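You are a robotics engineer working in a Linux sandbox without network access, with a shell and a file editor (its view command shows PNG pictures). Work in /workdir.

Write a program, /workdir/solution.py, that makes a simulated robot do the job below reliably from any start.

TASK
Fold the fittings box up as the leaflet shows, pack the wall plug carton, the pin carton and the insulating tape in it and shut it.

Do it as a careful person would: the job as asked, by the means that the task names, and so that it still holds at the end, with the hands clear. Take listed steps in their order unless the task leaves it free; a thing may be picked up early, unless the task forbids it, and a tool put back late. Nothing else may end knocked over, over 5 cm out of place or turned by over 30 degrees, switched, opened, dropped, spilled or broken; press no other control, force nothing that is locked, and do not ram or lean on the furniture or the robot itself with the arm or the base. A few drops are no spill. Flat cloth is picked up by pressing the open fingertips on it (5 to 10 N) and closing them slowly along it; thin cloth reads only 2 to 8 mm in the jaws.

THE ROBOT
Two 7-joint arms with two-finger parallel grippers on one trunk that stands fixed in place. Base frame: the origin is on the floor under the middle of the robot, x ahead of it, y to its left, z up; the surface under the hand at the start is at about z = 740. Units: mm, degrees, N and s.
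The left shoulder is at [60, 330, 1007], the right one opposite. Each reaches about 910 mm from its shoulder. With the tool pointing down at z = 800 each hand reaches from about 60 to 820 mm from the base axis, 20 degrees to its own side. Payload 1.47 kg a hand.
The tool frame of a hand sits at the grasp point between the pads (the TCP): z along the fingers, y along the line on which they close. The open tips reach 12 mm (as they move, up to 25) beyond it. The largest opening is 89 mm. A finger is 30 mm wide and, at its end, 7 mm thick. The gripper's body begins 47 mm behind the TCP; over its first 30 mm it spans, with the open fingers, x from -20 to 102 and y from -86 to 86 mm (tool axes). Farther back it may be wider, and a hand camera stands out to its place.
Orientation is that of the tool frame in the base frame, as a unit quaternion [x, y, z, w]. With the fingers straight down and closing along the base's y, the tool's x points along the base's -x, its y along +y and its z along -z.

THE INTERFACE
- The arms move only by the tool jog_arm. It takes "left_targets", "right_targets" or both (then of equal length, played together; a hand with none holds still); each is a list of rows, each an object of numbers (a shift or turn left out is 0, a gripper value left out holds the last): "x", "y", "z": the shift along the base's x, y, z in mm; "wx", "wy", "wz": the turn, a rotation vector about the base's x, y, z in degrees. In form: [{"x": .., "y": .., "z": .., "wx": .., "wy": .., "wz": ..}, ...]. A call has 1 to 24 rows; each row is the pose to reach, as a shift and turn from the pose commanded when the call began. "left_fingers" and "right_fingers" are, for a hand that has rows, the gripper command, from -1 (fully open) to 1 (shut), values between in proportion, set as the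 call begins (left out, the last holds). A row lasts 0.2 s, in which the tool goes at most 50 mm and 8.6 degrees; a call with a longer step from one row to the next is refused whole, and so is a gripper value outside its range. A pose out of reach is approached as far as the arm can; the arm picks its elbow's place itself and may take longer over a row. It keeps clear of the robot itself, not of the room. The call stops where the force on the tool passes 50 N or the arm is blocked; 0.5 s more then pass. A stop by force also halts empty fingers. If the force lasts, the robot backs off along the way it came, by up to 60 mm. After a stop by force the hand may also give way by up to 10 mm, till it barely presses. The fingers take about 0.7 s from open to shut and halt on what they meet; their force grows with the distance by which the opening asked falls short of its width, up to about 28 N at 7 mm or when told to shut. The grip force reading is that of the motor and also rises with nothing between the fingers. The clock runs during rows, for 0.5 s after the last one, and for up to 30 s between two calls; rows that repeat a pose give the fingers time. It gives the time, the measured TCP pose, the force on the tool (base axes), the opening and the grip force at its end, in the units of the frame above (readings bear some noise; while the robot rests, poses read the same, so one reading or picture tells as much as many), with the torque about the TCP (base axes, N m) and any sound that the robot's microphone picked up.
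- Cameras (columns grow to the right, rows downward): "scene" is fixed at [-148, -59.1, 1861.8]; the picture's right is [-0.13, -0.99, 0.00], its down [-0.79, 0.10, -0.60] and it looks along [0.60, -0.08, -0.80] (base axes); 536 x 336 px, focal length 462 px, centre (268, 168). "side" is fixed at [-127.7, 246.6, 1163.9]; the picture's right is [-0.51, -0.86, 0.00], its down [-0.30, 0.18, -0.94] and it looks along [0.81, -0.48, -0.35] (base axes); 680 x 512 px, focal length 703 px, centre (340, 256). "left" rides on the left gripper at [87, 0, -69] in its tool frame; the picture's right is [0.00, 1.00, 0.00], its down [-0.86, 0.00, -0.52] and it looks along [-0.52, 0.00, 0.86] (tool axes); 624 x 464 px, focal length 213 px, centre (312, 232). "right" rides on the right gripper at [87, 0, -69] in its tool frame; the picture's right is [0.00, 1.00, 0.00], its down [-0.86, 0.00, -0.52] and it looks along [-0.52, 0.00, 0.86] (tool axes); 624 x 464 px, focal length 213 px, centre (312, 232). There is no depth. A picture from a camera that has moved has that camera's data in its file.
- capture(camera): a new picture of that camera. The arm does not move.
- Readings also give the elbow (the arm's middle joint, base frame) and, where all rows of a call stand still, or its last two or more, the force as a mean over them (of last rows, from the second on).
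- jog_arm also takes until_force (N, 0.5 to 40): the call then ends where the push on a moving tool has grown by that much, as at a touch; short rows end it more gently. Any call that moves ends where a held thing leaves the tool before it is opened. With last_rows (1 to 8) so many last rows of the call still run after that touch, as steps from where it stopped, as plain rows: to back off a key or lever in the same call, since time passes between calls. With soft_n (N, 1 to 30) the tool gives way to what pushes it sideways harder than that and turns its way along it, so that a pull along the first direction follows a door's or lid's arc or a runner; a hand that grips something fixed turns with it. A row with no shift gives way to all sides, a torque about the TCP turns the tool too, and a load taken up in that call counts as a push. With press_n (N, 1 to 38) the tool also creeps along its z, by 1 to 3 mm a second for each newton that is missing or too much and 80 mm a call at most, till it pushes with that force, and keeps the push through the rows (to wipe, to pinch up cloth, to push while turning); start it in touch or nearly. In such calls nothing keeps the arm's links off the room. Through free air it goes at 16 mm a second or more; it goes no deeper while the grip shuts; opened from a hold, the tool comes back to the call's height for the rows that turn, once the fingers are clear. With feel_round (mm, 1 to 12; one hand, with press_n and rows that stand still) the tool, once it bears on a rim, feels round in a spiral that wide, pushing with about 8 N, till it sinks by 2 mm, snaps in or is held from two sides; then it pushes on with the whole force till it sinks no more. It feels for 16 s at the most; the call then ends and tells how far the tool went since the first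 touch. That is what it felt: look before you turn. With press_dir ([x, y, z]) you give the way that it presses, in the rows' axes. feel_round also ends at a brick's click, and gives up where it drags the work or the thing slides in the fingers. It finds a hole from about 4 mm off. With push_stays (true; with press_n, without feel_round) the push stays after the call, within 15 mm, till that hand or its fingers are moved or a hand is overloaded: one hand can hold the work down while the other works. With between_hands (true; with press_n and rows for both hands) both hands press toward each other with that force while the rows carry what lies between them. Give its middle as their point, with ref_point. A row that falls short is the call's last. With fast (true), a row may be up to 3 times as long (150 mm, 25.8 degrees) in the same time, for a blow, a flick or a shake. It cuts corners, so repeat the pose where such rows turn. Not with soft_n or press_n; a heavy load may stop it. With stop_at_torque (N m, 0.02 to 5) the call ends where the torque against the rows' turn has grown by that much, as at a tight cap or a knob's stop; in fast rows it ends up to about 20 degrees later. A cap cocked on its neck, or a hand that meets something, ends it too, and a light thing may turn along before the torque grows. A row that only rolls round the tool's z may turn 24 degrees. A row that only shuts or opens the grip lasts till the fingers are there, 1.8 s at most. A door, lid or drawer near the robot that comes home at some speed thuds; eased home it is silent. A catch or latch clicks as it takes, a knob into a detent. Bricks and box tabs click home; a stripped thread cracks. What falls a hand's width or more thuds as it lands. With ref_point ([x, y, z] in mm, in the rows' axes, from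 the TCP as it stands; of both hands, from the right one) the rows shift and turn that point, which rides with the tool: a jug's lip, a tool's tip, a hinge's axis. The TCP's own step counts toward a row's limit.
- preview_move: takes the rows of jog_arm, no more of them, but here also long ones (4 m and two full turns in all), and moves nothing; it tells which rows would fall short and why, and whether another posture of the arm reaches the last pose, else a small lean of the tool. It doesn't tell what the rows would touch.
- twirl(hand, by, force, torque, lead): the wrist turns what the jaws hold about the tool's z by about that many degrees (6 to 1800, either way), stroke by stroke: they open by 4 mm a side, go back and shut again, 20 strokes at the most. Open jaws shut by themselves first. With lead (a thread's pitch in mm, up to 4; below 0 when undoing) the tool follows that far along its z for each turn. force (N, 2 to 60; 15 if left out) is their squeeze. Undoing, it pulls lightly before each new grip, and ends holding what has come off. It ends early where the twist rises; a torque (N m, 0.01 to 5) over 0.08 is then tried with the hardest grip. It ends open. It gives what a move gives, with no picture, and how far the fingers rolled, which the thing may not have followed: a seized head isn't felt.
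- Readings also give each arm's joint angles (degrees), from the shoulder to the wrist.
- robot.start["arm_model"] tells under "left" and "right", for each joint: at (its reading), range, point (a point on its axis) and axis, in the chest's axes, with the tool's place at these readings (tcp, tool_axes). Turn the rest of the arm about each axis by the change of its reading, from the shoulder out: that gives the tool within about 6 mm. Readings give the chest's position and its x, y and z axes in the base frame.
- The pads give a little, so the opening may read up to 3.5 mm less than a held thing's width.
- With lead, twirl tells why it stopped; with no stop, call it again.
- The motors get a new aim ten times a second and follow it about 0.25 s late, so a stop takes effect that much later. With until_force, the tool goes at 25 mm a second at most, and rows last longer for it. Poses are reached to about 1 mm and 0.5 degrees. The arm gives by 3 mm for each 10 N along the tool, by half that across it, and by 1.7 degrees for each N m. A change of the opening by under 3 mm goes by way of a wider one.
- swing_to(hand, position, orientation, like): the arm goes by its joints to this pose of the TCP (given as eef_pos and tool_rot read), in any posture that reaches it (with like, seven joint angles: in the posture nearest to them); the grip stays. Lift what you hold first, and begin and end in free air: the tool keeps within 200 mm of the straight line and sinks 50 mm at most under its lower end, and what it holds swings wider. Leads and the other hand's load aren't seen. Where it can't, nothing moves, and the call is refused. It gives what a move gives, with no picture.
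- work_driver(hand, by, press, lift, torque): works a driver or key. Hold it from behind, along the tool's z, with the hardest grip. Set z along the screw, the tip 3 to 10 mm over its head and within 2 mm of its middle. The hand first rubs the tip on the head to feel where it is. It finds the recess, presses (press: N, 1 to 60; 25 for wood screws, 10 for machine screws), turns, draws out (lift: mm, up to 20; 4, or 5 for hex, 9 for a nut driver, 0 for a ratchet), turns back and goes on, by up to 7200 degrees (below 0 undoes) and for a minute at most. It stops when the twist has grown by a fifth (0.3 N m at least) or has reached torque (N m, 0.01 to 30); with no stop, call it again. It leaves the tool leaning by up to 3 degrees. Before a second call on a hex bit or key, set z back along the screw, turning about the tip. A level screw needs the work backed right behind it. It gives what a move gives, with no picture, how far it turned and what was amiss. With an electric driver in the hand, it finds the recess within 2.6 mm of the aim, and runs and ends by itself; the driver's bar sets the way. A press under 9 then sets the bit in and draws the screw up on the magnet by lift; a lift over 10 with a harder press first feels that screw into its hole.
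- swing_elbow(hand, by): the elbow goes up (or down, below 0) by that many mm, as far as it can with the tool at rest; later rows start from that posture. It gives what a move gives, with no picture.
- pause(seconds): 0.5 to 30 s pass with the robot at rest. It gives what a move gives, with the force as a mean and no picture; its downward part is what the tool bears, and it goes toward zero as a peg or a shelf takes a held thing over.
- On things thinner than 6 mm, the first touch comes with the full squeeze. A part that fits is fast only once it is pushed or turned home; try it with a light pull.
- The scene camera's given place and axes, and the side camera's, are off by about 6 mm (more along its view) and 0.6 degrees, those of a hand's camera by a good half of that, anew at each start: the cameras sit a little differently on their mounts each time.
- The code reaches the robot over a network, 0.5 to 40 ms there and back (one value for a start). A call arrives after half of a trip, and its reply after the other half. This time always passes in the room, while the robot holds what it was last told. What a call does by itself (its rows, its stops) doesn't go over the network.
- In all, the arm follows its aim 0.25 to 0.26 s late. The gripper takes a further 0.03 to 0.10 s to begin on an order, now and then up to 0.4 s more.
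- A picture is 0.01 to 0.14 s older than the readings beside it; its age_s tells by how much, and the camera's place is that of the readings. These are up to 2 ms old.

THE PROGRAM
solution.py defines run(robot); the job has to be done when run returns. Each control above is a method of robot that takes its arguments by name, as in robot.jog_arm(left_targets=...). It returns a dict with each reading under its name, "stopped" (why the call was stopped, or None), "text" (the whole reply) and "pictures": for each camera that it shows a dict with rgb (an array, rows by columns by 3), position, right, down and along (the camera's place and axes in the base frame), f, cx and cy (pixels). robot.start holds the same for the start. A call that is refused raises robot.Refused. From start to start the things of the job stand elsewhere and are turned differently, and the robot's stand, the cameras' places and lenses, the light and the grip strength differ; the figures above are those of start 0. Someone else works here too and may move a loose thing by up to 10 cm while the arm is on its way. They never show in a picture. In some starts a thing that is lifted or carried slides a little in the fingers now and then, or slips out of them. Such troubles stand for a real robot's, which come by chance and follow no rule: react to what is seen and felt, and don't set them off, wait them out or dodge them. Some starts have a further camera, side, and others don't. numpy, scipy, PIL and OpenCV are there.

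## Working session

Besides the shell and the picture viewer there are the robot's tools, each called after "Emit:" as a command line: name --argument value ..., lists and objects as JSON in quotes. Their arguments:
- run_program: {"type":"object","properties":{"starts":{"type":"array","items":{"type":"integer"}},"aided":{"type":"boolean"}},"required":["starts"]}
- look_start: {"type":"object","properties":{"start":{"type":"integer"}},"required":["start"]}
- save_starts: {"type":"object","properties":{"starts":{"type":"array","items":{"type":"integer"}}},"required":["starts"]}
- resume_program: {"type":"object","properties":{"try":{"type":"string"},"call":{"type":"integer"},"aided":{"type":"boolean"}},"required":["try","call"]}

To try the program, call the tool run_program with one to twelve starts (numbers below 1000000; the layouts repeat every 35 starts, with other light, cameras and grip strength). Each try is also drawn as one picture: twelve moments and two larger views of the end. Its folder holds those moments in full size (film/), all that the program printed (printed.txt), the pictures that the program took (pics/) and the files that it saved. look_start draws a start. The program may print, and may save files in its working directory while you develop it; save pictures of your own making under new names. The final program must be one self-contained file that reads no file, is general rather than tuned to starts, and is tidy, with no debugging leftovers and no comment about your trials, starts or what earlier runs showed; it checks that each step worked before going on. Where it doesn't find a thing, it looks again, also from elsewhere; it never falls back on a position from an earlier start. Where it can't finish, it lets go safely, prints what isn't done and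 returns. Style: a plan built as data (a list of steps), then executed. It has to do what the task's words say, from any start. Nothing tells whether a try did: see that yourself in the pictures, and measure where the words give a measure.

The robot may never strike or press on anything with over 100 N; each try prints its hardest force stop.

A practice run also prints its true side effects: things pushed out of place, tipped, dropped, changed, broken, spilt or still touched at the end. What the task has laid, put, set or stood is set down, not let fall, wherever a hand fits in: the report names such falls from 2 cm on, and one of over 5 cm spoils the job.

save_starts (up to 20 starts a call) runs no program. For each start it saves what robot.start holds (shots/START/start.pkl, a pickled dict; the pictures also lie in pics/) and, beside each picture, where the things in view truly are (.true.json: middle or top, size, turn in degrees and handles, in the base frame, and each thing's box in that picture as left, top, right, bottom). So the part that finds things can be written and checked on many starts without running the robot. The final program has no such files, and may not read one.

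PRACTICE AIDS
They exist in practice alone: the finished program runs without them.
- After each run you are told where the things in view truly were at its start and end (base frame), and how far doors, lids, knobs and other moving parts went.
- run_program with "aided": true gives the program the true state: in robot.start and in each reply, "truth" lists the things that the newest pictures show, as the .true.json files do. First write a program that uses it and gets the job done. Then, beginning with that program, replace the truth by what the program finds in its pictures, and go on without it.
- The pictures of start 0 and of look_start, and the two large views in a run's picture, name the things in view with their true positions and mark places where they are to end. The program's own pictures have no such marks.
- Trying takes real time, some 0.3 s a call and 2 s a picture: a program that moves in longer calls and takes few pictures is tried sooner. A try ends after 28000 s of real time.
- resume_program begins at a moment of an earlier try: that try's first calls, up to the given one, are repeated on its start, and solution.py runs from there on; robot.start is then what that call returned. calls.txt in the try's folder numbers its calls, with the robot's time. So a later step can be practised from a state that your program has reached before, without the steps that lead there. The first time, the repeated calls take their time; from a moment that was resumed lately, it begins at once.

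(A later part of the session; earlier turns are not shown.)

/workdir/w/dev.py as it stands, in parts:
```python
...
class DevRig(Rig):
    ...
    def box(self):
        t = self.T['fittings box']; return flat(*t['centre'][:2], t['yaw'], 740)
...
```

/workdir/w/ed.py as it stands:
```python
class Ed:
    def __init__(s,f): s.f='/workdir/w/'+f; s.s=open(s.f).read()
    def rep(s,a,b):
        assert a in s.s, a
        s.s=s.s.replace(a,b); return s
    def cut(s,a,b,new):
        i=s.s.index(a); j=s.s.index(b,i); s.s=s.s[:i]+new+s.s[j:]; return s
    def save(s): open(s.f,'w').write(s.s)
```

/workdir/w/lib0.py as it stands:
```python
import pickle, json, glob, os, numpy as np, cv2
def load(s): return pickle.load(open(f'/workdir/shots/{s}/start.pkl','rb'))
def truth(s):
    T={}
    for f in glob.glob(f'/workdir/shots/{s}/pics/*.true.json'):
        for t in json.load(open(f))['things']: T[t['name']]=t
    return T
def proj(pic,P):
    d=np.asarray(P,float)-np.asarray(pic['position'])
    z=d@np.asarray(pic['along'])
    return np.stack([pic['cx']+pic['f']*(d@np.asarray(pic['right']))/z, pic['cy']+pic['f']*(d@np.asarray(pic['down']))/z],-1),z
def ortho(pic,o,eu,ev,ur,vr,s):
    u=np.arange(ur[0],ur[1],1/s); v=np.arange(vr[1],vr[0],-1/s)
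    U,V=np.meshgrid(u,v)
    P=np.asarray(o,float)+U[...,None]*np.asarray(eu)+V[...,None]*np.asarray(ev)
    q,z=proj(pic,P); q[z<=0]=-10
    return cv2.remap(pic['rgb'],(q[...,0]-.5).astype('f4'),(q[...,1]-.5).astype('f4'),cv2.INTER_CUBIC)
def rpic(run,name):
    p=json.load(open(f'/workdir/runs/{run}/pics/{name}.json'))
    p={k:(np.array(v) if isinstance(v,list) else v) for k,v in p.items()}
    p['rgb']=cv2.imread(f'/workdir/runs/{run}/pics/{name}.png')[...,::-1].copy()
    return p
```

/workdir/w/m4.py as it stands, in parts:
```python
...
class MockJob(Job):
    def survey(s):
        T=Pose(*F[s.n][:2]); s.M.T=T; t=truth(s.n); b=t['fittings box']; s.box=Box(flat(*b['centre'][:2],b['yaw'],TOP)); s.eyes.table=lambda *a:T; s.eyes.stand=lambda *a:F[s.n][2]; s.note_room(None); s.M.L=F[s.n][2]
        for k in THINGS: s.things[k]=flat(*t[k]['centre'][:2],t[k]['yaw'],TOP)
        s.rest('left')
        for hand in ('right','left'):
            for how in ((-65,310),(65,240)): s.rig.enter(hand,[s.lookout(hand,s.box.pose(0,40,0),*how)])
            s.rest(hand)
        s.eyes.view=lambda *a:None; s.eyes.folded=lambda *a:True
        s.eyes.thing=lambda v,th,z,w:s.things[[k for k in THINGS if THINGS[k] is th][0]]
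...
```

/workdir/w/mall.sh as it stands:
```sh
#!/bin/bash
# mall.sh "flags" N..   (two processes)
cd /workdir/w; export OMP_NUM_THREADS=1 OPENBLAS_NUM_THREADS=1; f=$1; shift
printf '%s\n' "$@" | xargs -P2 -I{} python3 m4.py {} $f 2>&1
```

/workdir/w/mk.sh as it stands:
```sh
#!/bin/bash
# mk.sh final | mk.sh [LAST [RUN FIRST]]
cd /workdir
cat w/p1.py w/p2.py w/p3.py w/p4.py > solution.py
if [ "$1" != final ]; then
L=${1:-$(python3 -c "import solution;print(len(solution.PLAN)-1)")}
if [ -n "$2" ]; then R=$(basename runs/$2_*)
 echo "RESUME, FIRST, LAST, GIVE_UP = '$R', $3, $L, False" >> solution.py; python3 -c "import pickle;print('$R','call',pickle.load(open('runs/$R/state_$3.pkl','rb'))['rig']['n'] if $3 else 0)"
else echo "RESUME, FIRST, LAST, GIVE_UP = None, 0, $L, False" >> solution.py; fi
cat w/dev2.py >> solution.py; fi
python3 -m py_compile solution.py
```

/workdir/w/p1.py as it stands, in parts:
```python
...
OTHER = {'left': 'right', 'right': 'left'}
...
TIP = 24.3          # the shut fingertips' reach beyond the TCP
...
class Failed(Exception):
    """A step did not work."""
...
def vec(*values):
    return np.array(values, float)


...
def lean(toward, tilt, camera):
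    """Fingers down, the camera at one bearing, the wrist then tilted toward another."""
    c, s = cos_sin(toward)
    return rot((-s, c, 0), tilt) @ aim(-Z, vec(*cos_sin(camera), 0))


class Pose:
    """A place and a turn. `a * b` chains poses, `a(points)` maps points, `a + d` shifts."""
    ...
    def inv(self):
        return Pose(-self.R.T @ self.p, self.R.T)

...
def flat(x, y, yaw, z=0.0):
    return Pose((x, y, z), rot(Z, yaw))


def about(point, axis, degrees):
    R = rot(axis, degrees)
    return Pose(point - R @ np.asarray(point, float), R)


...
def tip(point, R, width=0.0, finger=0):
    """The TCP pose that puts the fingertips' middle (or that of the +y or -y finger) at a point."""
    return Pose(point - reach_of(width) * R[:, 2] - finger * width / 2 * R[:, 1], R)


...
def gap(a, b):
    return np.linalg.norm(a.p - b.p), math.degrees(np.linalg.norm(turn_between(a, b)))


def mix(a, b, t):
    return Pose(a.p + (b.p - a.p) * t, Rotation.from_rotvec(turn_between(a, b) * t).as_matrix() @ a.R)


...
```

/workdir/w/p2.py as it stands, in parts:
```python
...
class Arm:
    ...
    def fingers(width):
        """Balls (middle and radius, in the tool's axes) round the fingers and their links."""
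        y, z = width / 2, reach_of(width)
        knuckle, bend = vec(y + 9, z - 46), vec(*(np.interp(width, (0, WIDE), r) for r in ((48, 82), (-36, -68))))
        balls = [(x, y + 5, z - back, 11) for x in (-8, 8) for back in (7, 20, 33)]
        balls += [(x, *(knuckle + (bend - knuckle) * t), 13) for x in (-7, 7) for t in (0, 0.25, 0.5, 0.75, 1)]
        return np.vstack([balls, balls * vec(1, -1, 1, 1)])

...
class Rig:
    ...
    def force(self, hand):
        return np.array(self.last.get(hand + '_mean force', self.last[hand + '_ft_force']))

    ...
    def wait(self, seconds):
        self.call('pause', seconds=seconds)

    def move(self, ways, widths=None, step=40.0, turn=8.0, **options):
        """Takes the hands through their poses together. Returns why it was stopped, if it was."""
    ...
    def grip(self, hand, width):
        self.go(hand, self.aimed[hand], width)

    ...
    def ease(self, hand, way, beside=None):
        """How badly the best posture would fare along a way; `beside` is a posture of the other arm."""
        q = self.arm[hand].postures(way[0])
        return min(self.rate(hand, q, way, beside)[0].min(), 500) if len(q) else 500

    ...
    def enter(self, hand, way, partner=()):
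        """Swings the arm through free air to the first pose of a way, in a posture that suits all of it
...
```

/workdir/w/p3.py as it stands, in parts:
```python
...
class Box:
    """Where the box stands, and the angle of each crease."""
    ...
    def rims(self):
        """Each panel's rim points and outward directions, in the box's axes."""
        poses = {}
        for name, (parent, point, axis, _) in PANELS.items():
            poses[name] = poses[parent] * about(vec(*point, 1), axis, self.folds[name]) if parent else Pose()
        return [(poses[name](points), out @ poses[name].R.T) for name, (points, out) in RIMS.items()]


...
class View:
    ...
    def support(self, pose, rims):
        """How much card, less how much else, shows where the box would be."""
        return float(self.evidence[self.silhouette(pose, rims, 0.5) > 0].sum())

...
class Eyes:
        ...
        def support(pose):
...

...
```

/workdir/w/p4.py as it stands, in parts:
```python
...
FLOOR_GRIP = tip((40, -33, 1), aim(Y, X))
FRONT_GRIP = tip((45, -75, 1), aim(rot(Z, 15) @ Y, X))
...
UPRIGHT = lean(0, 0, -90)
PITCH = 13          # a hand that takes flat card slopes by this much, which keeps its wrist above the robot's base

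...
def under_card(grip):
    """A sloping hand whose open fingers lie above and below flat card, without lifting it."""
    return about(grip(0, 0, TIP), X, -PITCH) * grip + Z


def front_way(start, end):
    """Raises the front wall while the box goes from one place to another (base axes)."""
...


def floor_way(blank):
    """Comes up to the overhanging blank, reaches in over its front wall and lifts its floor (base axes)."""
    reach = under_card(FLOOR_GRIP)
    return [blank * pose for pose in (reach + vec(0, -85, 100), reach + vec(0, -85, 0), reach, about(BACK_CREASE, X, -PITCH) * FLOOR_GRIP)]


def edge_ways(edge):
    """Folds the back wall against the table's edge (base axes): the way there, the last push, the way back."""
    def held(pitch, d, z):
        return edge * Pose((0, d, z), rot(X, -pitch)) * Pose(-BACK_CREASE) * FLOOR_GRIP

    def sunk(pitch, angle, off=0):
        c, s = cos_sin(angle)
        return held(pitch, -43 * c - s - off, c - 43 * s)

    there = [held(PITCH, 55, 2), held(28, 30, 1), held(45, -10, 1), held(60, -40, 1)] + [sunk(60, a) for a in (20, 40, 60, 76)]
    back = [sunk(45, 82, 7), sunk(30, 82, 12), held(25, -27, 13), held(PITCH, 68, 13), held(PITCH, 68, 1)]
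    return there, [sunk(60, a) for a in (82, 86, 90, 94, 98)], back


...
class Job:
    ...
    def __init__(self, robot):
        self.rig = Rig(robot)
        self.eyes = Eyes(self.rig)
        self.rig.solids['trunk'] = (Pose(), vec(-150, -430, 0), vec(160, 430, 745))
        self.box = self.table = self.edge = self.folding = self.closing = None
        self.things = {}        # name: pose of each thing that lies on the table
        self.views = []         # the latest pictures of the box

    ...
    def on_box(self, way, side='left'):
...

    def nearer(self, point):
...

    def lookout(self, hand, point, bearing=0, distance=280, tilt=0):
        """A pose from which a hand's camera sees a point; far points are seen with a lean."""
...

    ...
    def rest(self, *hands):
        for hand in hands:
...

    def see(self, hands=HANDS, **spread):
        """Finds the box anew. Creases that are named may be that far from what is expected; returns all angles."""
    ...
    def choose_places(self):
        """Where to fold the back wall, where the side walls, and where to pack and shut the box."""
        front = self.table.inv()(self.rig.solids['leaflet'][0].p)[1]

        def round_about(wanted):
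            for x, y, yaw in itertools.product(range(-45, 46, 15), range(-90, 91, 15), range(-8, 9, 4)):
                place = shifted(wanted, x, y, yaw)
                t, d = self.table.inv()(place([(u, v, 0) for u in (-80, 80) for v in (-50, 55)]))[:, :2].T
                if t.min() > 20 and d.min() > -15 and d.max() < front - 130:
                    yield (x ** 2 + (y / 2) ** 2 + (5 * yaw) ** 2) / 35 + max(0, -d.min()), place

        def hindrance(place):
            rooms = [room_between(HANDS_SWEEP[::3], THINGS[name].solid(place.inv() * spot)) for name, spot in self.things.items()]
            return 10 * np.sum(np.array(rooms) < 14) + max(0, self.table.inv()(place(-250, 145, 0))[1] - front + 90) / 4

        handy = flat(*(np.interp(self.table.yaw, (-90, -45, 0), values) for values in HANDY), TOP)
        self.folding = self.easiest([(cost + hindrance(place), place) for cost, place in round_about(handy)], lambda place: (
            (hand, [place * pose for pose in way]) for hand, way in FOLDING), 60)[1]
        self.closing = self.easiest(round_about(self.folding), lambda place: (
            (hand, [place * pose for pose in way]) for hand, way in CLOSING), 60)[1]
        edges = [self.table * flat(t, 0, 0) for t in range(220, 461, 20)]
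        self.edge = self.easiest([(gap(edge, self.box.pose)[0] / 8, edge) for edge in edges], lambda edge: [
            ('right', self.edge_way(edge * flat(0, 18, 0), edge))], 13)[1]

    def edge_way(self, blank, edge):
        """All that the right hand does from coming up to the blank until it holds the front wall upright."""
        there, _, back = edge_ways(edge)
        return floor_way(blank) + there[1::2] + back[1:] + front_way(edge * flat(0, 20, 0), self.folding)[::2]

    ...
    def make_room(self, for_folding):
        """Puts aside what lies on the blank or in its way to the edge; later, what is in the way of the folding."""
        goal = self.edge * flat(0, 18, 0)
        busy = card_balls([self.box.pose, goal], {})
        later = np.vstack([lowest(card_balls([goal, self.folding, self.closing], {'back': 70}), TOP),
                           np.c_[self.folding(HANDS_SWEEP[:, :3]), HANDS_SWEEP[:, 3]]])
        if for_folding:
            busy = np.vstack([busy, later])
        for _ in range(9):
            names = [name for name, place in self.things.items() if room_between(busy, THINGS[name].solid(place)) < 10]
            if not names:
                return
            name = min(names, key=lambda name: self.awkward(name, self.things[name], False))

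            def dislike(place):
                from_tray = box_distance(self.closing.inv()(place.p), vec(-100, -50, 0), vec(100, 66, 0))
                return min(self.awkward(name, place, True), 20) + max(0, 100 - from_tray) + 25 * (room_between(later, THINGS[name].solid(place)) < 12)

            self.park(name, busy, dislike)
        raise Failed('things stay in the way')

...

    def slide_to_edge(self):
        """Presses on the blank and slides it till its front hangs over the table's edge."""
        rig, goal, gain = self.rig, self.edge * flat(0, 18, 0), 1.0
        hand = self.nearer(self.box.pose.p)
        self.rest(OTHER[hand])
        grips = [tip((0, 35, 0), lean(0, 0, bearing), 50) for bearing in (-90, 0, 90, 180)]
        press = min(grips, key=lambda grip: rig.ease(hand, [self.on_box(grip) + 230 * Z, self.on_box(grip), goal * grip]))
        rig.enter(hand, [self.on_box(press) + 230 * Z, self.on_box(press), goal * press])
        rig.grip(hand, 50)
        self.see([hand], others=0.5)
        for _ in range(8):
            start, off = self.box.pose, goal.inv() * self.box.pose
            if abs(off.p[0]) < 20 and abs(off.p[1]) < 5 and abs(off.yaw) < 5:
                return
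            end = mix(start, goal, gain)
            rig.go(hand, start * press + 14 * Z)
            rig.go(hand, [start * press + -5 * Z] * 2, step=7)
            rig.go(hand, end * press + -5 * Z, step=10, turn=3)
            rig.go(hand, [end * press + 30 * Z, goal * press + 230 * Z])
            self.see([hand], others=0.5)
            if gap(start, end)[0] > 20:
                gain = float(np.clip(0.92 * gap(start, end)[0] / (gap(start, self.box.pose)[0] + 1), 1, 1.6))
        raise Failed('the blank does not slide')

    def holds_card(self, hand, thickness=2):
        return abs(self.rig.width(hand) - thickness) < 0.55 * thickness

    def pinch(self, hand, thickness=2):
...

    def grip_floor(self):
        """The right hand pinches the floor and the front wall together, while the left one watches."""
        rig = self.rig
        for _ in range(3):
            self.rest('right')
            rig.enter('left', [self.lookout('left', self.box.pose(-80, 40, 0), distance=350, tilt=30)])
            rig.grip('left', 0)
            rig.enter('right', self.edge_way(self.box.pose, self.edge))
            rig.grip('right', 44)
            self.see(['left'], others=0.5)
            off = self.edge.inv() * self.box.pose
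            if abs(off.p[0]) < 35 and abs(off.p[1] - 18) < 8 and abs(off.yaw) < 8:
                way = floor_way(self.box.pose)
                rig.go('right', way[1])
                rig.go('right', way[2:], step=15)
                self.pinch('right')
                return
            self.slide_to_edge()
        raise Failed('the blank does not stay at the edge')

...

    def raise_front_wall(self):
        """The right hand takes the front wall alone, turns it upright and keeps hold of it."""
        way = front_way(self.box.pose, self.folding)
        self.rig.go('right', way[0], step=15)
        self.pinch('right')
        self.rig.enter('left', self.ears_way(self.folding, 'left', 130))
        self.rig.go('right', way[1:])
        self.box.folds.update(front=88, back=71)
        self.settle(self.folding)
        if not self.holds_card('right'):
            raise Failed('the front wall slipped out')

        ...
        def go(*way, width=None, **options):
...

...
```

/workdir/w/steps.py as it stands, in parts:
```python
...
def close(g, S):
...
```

View /workdir/shots/3/pics/000_scene.png

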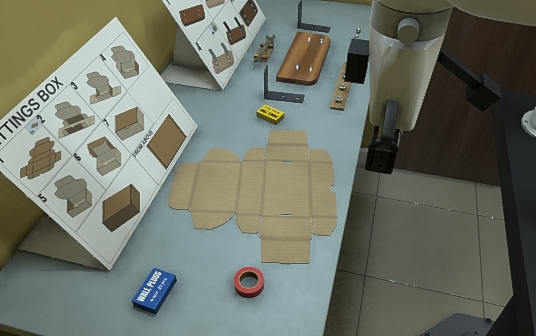

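```bash
cd /workdir/w; export OMP_NUM_THREADS=1; cat > t5.py <<'E'
exec(open('/workdir/w/mock.py').read())
ims=[]
for n,c in ((3,'scene'),(20,'scene'),(27,'scene'),(3,'right'),(3,'left'),(20,'left')):
    p=load(n)['pictures'][c]; im=np.ascontiguousarray(p['rgb']); im=np.uint8(255*(im/255)**.55); C=Pose(p['position'],np.column_stack([p[k] for k in ('right','down','along')]))
    def px(P): q=C.inv()(np.array(P,float)); return (q[:,:2]/q[:,2:]*p['f']+(p['cx'],p['cy']))[q[:,2]>20]
    for x,col in ((160,(255,0,0)),(130,(0,255,0)),(190,(0,128,255))):
        cv2.polylines(im,[np.int32(px([(x,y,740) for y in range(-430,431,20)]))],False,col,1)
    ims.append(cv2.resize(im,(536,400)) if c!='scene' else np.vstack([im,np.zeros((400-im.shape[0],im.shape[1],3),np.uint8)])[:400,:536])
cv2.imwrite('a.png',np.vstack([np.hstack(ims[:3]),np.hstack(ims[3:])])[...,::-1])
E
python3 t5.py
```

```text
(no output)
```

View /workdir/w/a.png

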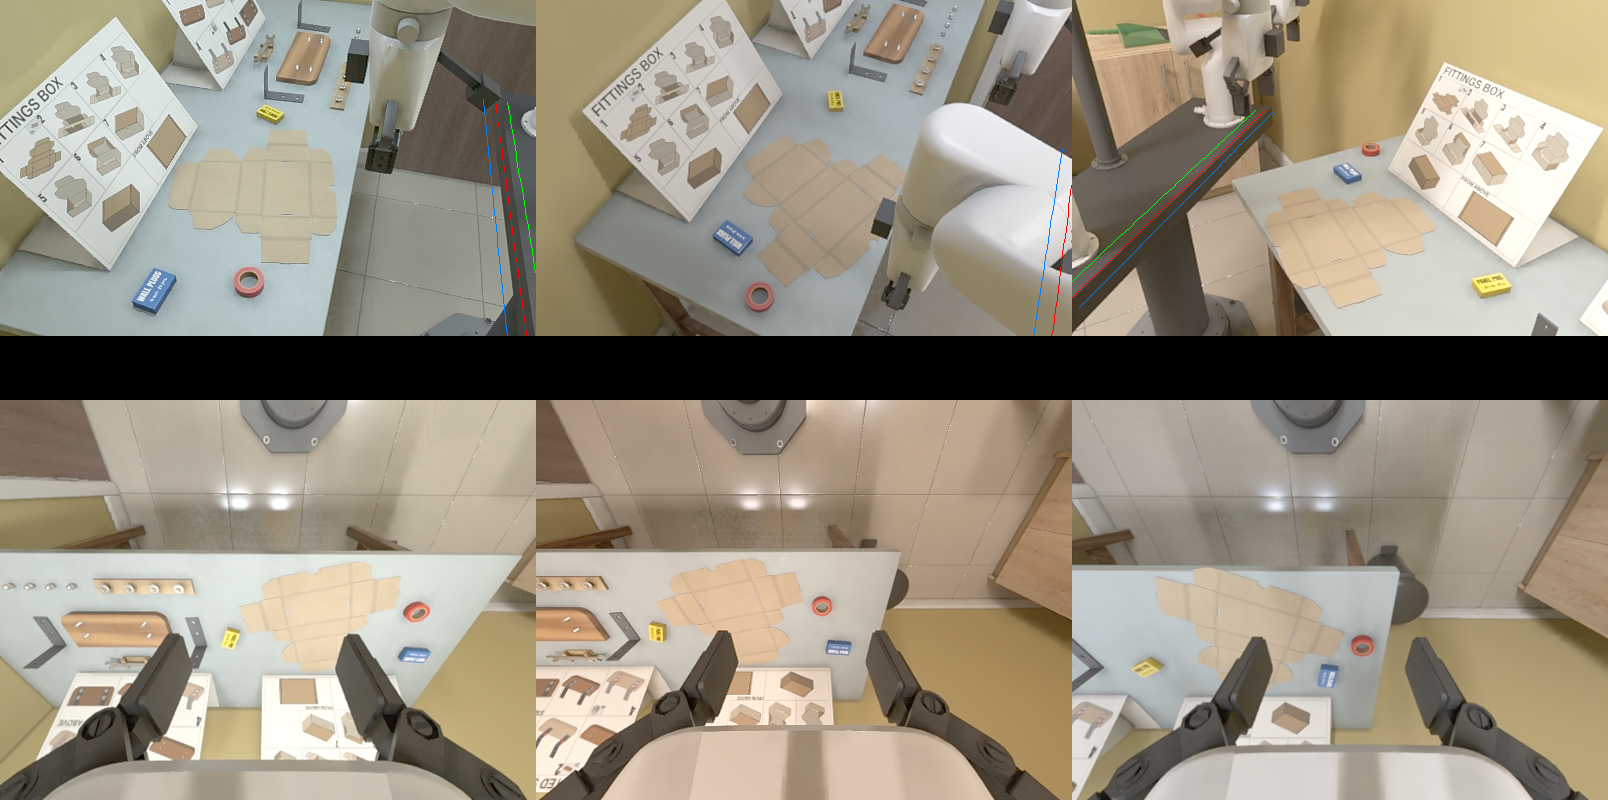

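```bash
cd /workdir/w; export OMP_NUM_THREADS=1
python3 - <<'E'
from ed import Ed
e=Ed('p4.py')
e.rep("PITCH = 13 ","PITCH = 12 ")
e.rep("return about(grip(0, 0, TIP), X, -PITCH) * grip + Z","return about(grip(0, 0, TIP), X, -PITCH) * grip + -5 * Z")
e.rep("vec(160, 430, 745)","vec(155, 430, 740)")
e.rep("there = [held(PITCH, 55, 2), held(28, 30, 1),","there = [held(PITCH, 55, 2), held(22, 30, 1),")
e.rep("back = [sunk(45, 82, 7), sunk(30, 82, 12), held(25, -27, 13),","back = [sunk(45, 82, 7), sunk(30, 82, 10), sunk(PITCH, 82, 14), held(PITCH, -25, 13),")
e.cut("    def slide_to_edge(self):","    def holds_card(",'''    def overhangs(self):
        """Whether the blank lies so that a finger can go under its floor, clear of the table's edge."""
        off = self.edge.inv() * self.box.pose
        return abs(off.p[0]) < 35 and abs(off.yaw) < 10 and -27 < off([(25, -33, 0), (55, -33, 0)])[:, 1].max() < -8

    def slide_to_edge(self):
        """Presses on the blank and slides it till its front hangs over the table's edge."""
        rig, goal, gain = self.rig, self.edge * flat(0, OVERHANG, 0), 1.0
        hand = self.nearer(self.box.pose.p)
        self.rest(OTHER[hand])
        grips = [tip((0, 60, 0), lean(0, 0, bearing), 66) for bearing in (-90, 0, 90, 180)]
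        press = min(grips, key=lambda grip: rig.ease(hand, [self.on_box(grip) + 230 * Z, self.on_box(grip), goal * grip]))
        rig.enter(hand, [self.on_box(press) + 230 * Z, self.on_box(press), goal * press])
        rig.grip(hand, 66)
        self.see([hand], others=0.5)
        for _ in range(8):
            if self.overhangs():
                return
            start = self.box.pose
            end = mix(start, goal, gain)
            rig.go(hand, start * press + 14 * Z)
            rig.go(hand, [start * press + -3 * Z] * 2, step=7)
            rig.go(hand, end * press + -3 * Z, step=25)
            rig.go(hand, [end * press + 30 * Z, goal * press + 230 * Z])
            self.see([hand], others=0.5)
            gain = float(np.clip(0.95 * gap(start, end)[0] / (gap(start, self.box.pose)[0] + 0.1), 1, 1.6))
        raise Failed('the blank does not slide')

''')
e.cut("    def grip_floor(self):","    def raise_front_wall(",'''    def pinch_floor(self):
        way = floor_way(self.box.pose)
        self.rig.go('right', way[2], step=15)
        self.rig.go('right', way[2] + 4 * Z, 12)
        self.rig.go('right', way[3], step=15)
        self.pinch('right')

    def grip_floor(self):
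        """The right hand pinches the floor and the front wall together, while the left one watches."""
        rig = self.rig
        for _ in range(3):
            self.rest('right')
            rig.enter('left', [self.lookout('left', self.box.pose(-80, 40, 0), distance=350, tilt=30)])
            rig.grip('left', 0)
            rig.enter('right', self.edge_way(self.box.pose, self.edge))
            rig.grip('right', 26)
            self.see(['left'], others=0.5)
            if self.overhangs():
                rig.go('right', floor_way(self.box.pose)[1])
                self.pinch_floor()
                return
            self.slide_to_edge()
        raise Failed('the blank does not stay at the edge')

    def fold_back_wall(self):
        """Bends the back wall far past upright against the table's edge, so that it stays up."""
        rig, place = self.rig, self.edge * flat(0, OVERHANG, 0)
        there, push, back = edge_ways(self.edge)
        for again in (True, False):
            try:
                rig.go('right', there, step=25)
                for pose in push:
                    rig.go('right', pose, step=8)
                    if np.linalg.norm(rig.force('right')) > 10:
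                        break
                rig.wait(5)
            finally:
                rig.move({'right': push[0]}, step=10)
                rig.go('right', back, step=15)
            rig.grip('right', 12)
            rig.go('right', place * under_card(FLOOR_GRIP) + 4 * Z, step=15)
            rig.go('right', [place * under_card(grip) for grip in (FLOOR_GRIP, FRONT_GRIP)], 26, step=15)
            view = self.eyes.view('left')
            self.box = max((Box(place, {'back': angle}) for angle in range(4, 101, 8)), key=lambda box: view.support(place, box.rims()))
            if self.see(['left'], back=10)['back'] > 64:
                return
            if again:
                self.pinch_floor()
        raise Failed('the back wall does not stay up')

''')
e.rep("held(PITCH, 68, 13), held(PITCH, 68, 1)]","held(PITCH, OVERHANG + 48, 13),\n            held(PITCH, OVERHANG + 48, 1)]")
e.rep("self.edge_way(edge * flat(0, 18, 0), edge)","self.edge_way(edge * flat(0, OVERHANG, 0), edge)")
e.rep("front_way(edge * flat(0, 20, 0), self.folding)","front_way(blank, self.folding)")
e.rep("goal = self.edge * flat(0, 18, 0)","goal = self.edge * flat(0, OVERHANG, 0)")
e.rep("PITCH = 12 ","OVERHANG = 17       # how far the floor's middle is from the table's edge when the blank is gripped\nPITCH = 12 ")
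e.save()
e=Ed('m4.py'); e.rep("s.eyes.view=lambda *a:None;","s.eyes.view=lambda *a:type('V',(),{'support':lambda *a:len(a) and a[2][2][0][:,2].max()})();"); e.save()
E
./mall.sh "-n" 27 3 | cut -c1-400; cd ..; w/mk.sh
```

```text
#27 W 472,-95,-74 C 472,-95,-74 e320 [44, 19, 25] <4> [wal l0 w44 119,269>210,300]  <9> Pl86  <11> rJ7=2 <12> rJ7=3 <14> rJ7=0 <16> [pin r55 w36 582,308>450,120]  sim 388 cpu 23
#3 W 535,40,-95 C 535,25,-91 e380 [70, 28, 266] <3> lreach=0 <4> [ins l0 w52 167,145>105,150]  <5> Pr251 lbase=-25 rbase=-9 <6> rbase=-29 <7> rbase=1 lbase=-25 <9> Pl106  <10> Pr130  <13> Pl76  <15> [wal l25 w70 109,294>225,165]  <16> [pin r25 w36 631,238>630,165]  <21> Pr134  sim 401 cpu 38
```

```bash
cd /workdir/w; export OMP_NUM_THREADS=1; python3 - <<'E'
from ed import Ed
e=Ed('p4.py')
e.cut("    back = [sunk(45, 82, 7)","    return there,",'''    back = [sunk(45, 82, 7), sunk(32, 82, 12), held(28, -25, 13)] + [held(PITCH, OVERHANG + 48, z) for z in (13, 1)]
''')
e.rep("(reach + vec(0, -85, 100), reach + vec(0, -85, 0), reach,","(reach + vec(0, -80, 100), reach + vec(0, -80, 7), reach,")
e.save()
E
./mall.sh "-n" 3 20 | cut -c1-400; cd ..; w/mk.sh
```

```text
#20 W 535,25,-91 C 535,25,-91 e220 [66, 15, 143] <2> [ins l25 w52 52,183>45,255] [wal l42 w44 133,292>570,45]  <5> Pr128 rbase=-4 lbase=-8 <6> rbase=-9 <7> rbase=1 lbase=-8 <9> Pl77  <10> Pr116  <13> lJ7=5 <16> [pin r25 w60 579,262>570,180]  <17> [ins l42 w52 45,255>45,150]  <21> Pr135  sim 418 cpu 29
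#3 W 535,40,-95 C 535,25,-91 e400 [70, 28, 143] <3> lreach=0 <4> [ins l0 w52 167,145>105,150]  <5> Pr129 lbase=-17 rbase=-4 <6> rbase=-9 <7> rbase=1 lbase=-17 <9> Pl106  <10> Pr120  <13> Pl76  <15> [wal l25 w70 109,294>225,165]  <16> [pin r25 w36 631,238>630,165]  <21> Pr134  sim 401 cpu 31
```

Emit:
run_program --starts '[0,5,3]' --aided true

```text
start 0: the program ran to its end; ended at 313 s after 161 calls; force stops 0; side effects: fit box left back ear is still touched; picture: runs/046_start0/film.png
truly, at the start (base frame, mm): fittings box middle [592.0, -220.0, 741.0], turned -60.0 degrees; wall plug carton middle [484.0, 125.0, 749.0], turned -57.0 degrees; fittings box inside top [595.0, -218.0, 742.0], turned -60.0 degrees; pin carton middle [808.0, -272.0, 748.0], turned 60.0 degrees; insulating tape middle [455.0, 21.0, 748.0], turned 78.0 degrees; fittings box front wall middle [528.0, -257.0, 741.0], turned to 0.0 degrees (shut 90.0, open 0.0); fittings box left front ear middle [479.0, -170.0, 741.0], turned to -0.0 degrees (shut 90.0, open 0.0); fittings box right front ear middle [578.0, -342.0, 741.0], turned to -0.0 degrees (shut 90.0, open 0.0); fittings box left outer wall middle [538.0, -127.0, 741.0], turned to -0.0 degrees (shut 90.0, open 0.0); fittings box right outer wall middle [645.0, -313.0, 741.0], turned to -0.0 degrees (shut 90.0, open 0.0); fittings box left wall top middle [524.0, -103.0, 741.0], turned to -0.0 degrees (shut 90.0, open 0.0); fittings box right wall top middle [659.0, -337.0, 741.0], turned to -0.0 degrees (shut 90.0, open 0.0); fittings box left inner wall middle [510.0, -79.0, 741.0], turned to -0.0 degrees (shut 90.0, open 0.0); fittings box back wall middle [656.0, -183.0, 741.0], turned to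 -0.0 degrees (shut 90.0, open 0.0); fittings box right inner wall middle [673.0, -361.0, 741.0], turned to -0.0 degrees (shut 90.0, open 0.0); fittings box left back ear middle [605.0, -98.0, 741.0], turned to 0.0 degrees (shut 90.0, open 0.0)
truly, at the end (base frame, mm): fittings box middle [464.0, -107.0, 743.0], turned -76.0 degrees; wall plug carton middle [511.0, 214.0, 749.0], turned -45.0 degrees; fittings box inside top [468.0, -106.0, 744.0], turned -76.0 degrees; pin carton middle [780.0, -314.0, 748.0], turned 60.0 degrees; insulating tape middle [277.0, -18.0, 748.0], turned 57.0 degrees; fittings box left back ear middle [476.0, -26.0, 769.0], turned to 96.5 degrees (shut 90.0, open 0.0); fittings box left outer wall middle [439.0, -3.0, 742.0], turned to 0.9 degrees (shut 90.0, open 0.0); fittings box left front ear middle [399.0, -43.0, 773.0], turned to 94.1 degrees (shut 90.0, open 0.0); fittings box left wall top middle [432.0, 24.0, 742.0], turned to 0.1 degrees (shut 90.0, open 0.0); fittings box back wall middle [514.0, -94.0, 770.0], turned to 82.4 degrees (shut 90.0, open 0.0); fittings box left inner wall middle [425.0, 51.0, 742.0], turned to -0.0 degrees (shut 90.0, open 0.0); fittings box front wall middle [401.0, -122.0, 762.0], turned to 51.5 degrees (shut 90.0, open 0.0); fittings box left lid wing middle [502.0, -2.0, 842.0], turned to -0.3 degrees (shut 90.0, open 0.0); fittings box lid middle [523.0, -91.0, 842.0], turned to -1.3 degrees (shut 90.0, open 0.0); fittings box right lid wing middle [542.0, -181.0, 845.0], turned to 8.0 degrees (shut 90.0, open 0.0); fittings box right inner wall middle [503.0, -265.0, 744.0], turned to 0.4 degrees (shut 90.0, open 0.0)
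truly, parts that move: fittings box front wall turns from 90 (shut) to 0 (open) degrees: 0 at the start, -0.8 to 89 on the way, 51.5 at the end; fittings box left front ear turns from 90 (shut) to 0 (open) degrees: -0 at the start, -0 to 163.8 on the way, 94.1 at the end; fittings box right front ear turns from 90 (shut) to 0 (open) degrees: -0 at the start, -0 to 1 on the way, 1 at the end; fittings box left outer wall turns from 90 (shut) to 0 (open) degrees: -0 at the start, -0.2 to 2.9 on the way, 0.9 at the end; fittings box right outer wall turns from 90 (shut) to 0 (open) degrees: -0 at the start, -3.5 to 0.3 on the way, -1.2 at the end; fittings box left wall top turns from 90 (shut) to 0 (open) degrees: -0 at the start, -0 to 0.1 on the way, 0.1 at the end; fittings box right wall top turns from 90 (shut) to 0 (open) degrees: -0 at the start, -0 to 0.5 on the way, 0.5 at the end; fittings box left inner wall turns from 90 (shut) to 0 (open) degrees: -0 at the start, -0 to -0 on the way, -0 at the end
FAILED 10 fold the right ears in [161]: the right ears do not stay in

start 5: the program ran to its end; ended at 607 s after 361 calls; force stops 0; side effects: none; picture: runs/046_start5/film.png
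truly, at the start (base frame, mm): fittings box middle [584.0, -100.0, 741.0], turned -83.0 degrees; wall plug carton middle [512.0, 147.0, 749.0], turned 21.0 degrees; fittings box inside top [588.0, -99.0, 742.0], turned -83.0 degrees; pin carton middle [801.0, -147.0, 750.0], turned 23.0 degrees; insulating tape middle [440.0, 55.0, 748.0], turned 42.0 degrees; fittings box left inner wall middle [565.0, 62.0, 741.0], turned to -0.0 degrees (shut 90.0, open 0.0); fittings box left front ear middle [500.0, -10.0, 741.0], turned to -0.0 degrees (shut 90.0, open 0.0); fittings box left wall top middle [568.0, 35.0, 741.0], turned to -0.0 degrees (shut 90.0, open 0.0); fittings box left outer wall middle [571.0, 6.0, 741.0], turned to -0.0 degrees (shut 90.0, open 0.0); fittings box right front ear middle [523.0, -207.0, 741.0], turned to 0.0 degrees (shut 90.0, open 0.0); fittings box front wall middle [510.0, -108.0, 741.0], turned to 0.0 degrees (shut 90.0, open 0.0); fittings box left back ear middle [644.0, 7.0, 741.0], turned to 0.0 degrees (shut 90.0, open 0.0); fittings box right outer wall middle [596.0, -206.0, 741.0], turned to 0.0 degrees (shut 90.0, open 0.0); fittings box right wall top middle [599.0, -234.0, 741.0], turned to -0.0 degrees (shut 90.0, open 0.0); fittings box right inner wall middle [602.0, -262.0, 741.0], turned to -0.0 degrees (shut 90.0, open 0.0); fittings box left lid wing middle [721.0, 8.0, 741.0], turned to 0.0 degrees (shut 90.0, open 0.0)
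truly, at the end (base frame, mm): fittings box middle [474.0, -76.0, 741.0], turned -74.0 degrees; wall plug carton middle [459.0, -49.0, 751.0], turned 16.0 degrees; fittings box inside top [477.0, -75.0, 742.0], turned -74.0 degrees; pin carton middle [476.0, -108.0, 750.0], turned 17.0 degrees; insulating tape middle [455.0, -58.0, 768.0], turned 6.0 degrees; fittings box back wall middle [519.0, -63.0, 767.0], turned to 91.5 degrees (shut 90.0, open 0.0); fittings box lid middle [482.0, -74.0, 821.0], turned to 52.8 degrees (shut 90.0, open 0.0); fittings box left back ear middle [477.0, 7.0, 765.0], turned to 89.4 degrees (shut 90.0, open 0.0); fittings box left wall top middle [451.0, -1.0, 793.0], turned to 94.0 degrees (shut 90.0, open 0.0); fittings box left inner wall middle [452.0, -3.0, 767.0], turned to 85.2 degrees (shut 90.0, open 0.0); fittings box left lid wing middle [450.0, -9.0, 806.0], turned to 93.7 degrees (shut 90.0, open 0.0); fittings box left outer wall middle [451.0, 1.0, 767.0], turned to 89.5 degrees (shut 90.0, open 0.0); fittings box right back ear middle [522.0, -144.0, 765.0], turned to 89.4 degrees (shut 90.0, open 0.0); fittings box right lid wing middle [490.0, -145.0, 806.0], turned to 96.6 degrees (shut 90.0, open 0.0); fittings box right inner wall middle [495.0, -149.0, 767.0], turned to 84.6 degrees (shut 90.0, open 0.0); fittings box right wall top middle [496.0, -152.0, 793.0], turned to 94.6 degrees (shut 90.0, open 0.0)
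truly, parts that move: fittings box left inner wall turns from 90 (shut) to 0 (open) degrees: -0 at the start, -0 to 105.4 on the way, 85.2 at the end; fittings box left front ear turns from 90 (shut) to 0 (open) degrees: -0 at the start, -0 to 163.2 on the way, 89.4 at the end; fittings box left wall top turns from 90 (shut) to 0 (open) degrees: -0 at the start, -0 to 102.7 on the way, 94 at the end; fittings box left outer wall turns from 90 (shut) to 0 (open) degrees: -0 at the start, -0.1 to 90.6 on the way, 89.5 at the end; fittings box right front ear turns from 90 (shut) to 0 (open) degrees: 0 at the start, 0 to 161.1 on the way, 89.4 at the end; fittings box front wall turns from 90 (shut) to 0 (open) degrees: 0 at the start, -0.7 to 89.5 on the way, 85.1 at the end; fittings box left back ear turns from 90 (shut) to 0 (open) degrees: 0 at the start, 0 to 163.1 on the way, 89.4 at the end; fittings box right outer wall turns from 90 (shut) to 0 (open) degrees: 0 at the start, -1.5 to 90.7 on the way, 89.5 at the end
FAILED 21 shut the lid [361]: the lid does not stay shut

start 3: the program ran to its end; ended at 566 s after 320 calls; force stops 0; side effects: none; picture: runs/046_start3/film.png
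truly, at the start (base frame, mm): fittings box middle [617.0, 18.0, 741.0], turned -77.0 degrees; wall plug carton middle [774.0, 318.0, 749.0], turned -96.0 degrees; fittings box inside top [621.0, 19.0, 742.0], turned -77.0 degrees; pin carton middle [713.0, -204.0, 748.0], turned -21.0 degrees; insulating tape middle [625.0, 261.0, 748.0], turned -72.0 degrees; fittings box right front ear middle [568.0, -95.0, 741.0], turned to -0.0 degrees (shut 90.0, open 0.0); fittings box front wall middle [545.0, 2.0, 741.0], turned to 0.0 degrees (shut 90.0, open 0.0); fittings box left inner wall middle [581.0, 177.0, 741.0], turned to -0.0 degrees (shut 90.0, open 0.0); fittings box left front ear middle [524.0, 99.0, 741.0], turned to -0.0 degrees (shut 90.0, open 0.0); fittings box left wall top middle [587.0, 150.0, 741.0], turned to -0.0 degrees (shut 90.0, open 0.0); fittings box right outer wall middle [641.0, -86.0, 741.0], turned to -0.0 degrees (shut 90.0, open 0.0); fittings box right wall top middle [647.0, -114.0, 741.0], turned to -0.0 degrees (shut 90.0, open 0.0); wide washer middle [560.0, -303.0, 759.0], turned 0.0 degrees; fittings box left outer wall middle [593.0, 122.0, 741.0], turned to -0.0 degrees (shut 90.0, open 0.0); fittings box right inner wall middle [653.0, -141.0, 741.0], turned to -0.0 degrees (shut 90.0, open 0.0); wide washer middle [560.0, -358.0, 759.0], turned 0.0 degrees
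truly, at the end (base frame, mm): fittings box middle [530.0, 29.0, 741.0], turned -88.0 degrees; wall plug carton middle [521.0, 57.0, 751.0], turned 2.0 degrees; fittings box inside top [534.0, 29.0, 742.0], turned -88.0 degrees; pin carton middle [523.0, -3.0, 750.0], turned 2.0 degrees; insulating tape middle [516.0, 51.0, 768.0], turned -100.0 degrees; fittings box back wall middle [577.0, 31.0, 767.0], turned to 91.5 degrees (shut 90.0, open 0.0); fittings box lid middle [538.0, 30.0, 821.0], turned to 52.5 degrees (shut 90.0, open 0.0); fittings box left back ear middle [553.0, 109.0, 765.0], turned to 89.4 degrees (shut 90.0, open 0.0); fittings box right back ear middle [560.0, -48.0, 765.0], turned to 89.4 degrees (shut 90.0, open 0.0); fittings box left inner wall middle [526.0, 105.0, 767.0], turned to 83.9 degrees (shut 90.0, open 0.0); fittings box left wall top middle [526.0, 108.0, 793.0], turned to 95.2 degrees (shut 90.0, open 0.0); fittings box left lid wing middle [523.0, 100.0, 806.0], turned to 94.0 degrees (shut 90.0, open 0.0); fittings box left outer wall middle [526.0, 110.0, 767.0], turned to 89.5 degrees (shut 90.0, open 0.0); fittings box right lid wing middle [529.0, -41.0, 806.0], turned to 96.7 degrees (shut 90.0, open 0.0); fittings box right inner wall middle [533.0, -47.0, 768.0], turned to 86.7 degrees (shut 90.0, open 0.0); fittings box right wall top middle [533.0, -49.0, 793.0], turned to 92.5 degrees (shut 90.0, open 0.0)
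truly, parts that move: fittings box right front ear turns from 90 (shut) to 0 (open) degrees: -0 at the start, -0 to 164.7 on the way, 89.4 at the end; fittings box front wall turns from 90 (shut) to 0 (open) degrees: 0 at the start, -1 to 89.9 on the way, 85.4 at the end; fittings box left inner wall turns from 90 (shut) to 0 (open) degrees: -0 at the start, -0.1 to 108.6 on the way, 83.9 at the end; fittings box left front ear turns from 90 (shut) to 0 (open) degrees: -0 at the start, -0 to 165.3 on the way, 89.4 at the end; fittings box left wall top turns from 90 (shut) to 0 (open) degrees: -0 at the start, -0 to 103.2 on the way, 95.2 at the end; fittings box right outer wall turns from 90 (shut) to 0 (open) degrees: -0 at the start, -1.8 to 90.7 on the way, 89.5 at the end; fittings box right wall top turns from 90 (shut) to 0 (open) degrees: -0 at the start, -0 to 102.5 on the way, 92.5 at the end; fittings box left outer wall turns from 90 (shut) to 0 (open) degrees: -0 at the start, -0 to 90.6 on the way, 89.5 at the end
FAILED 21 shut the lid [320]: the lid does not stay shut
```

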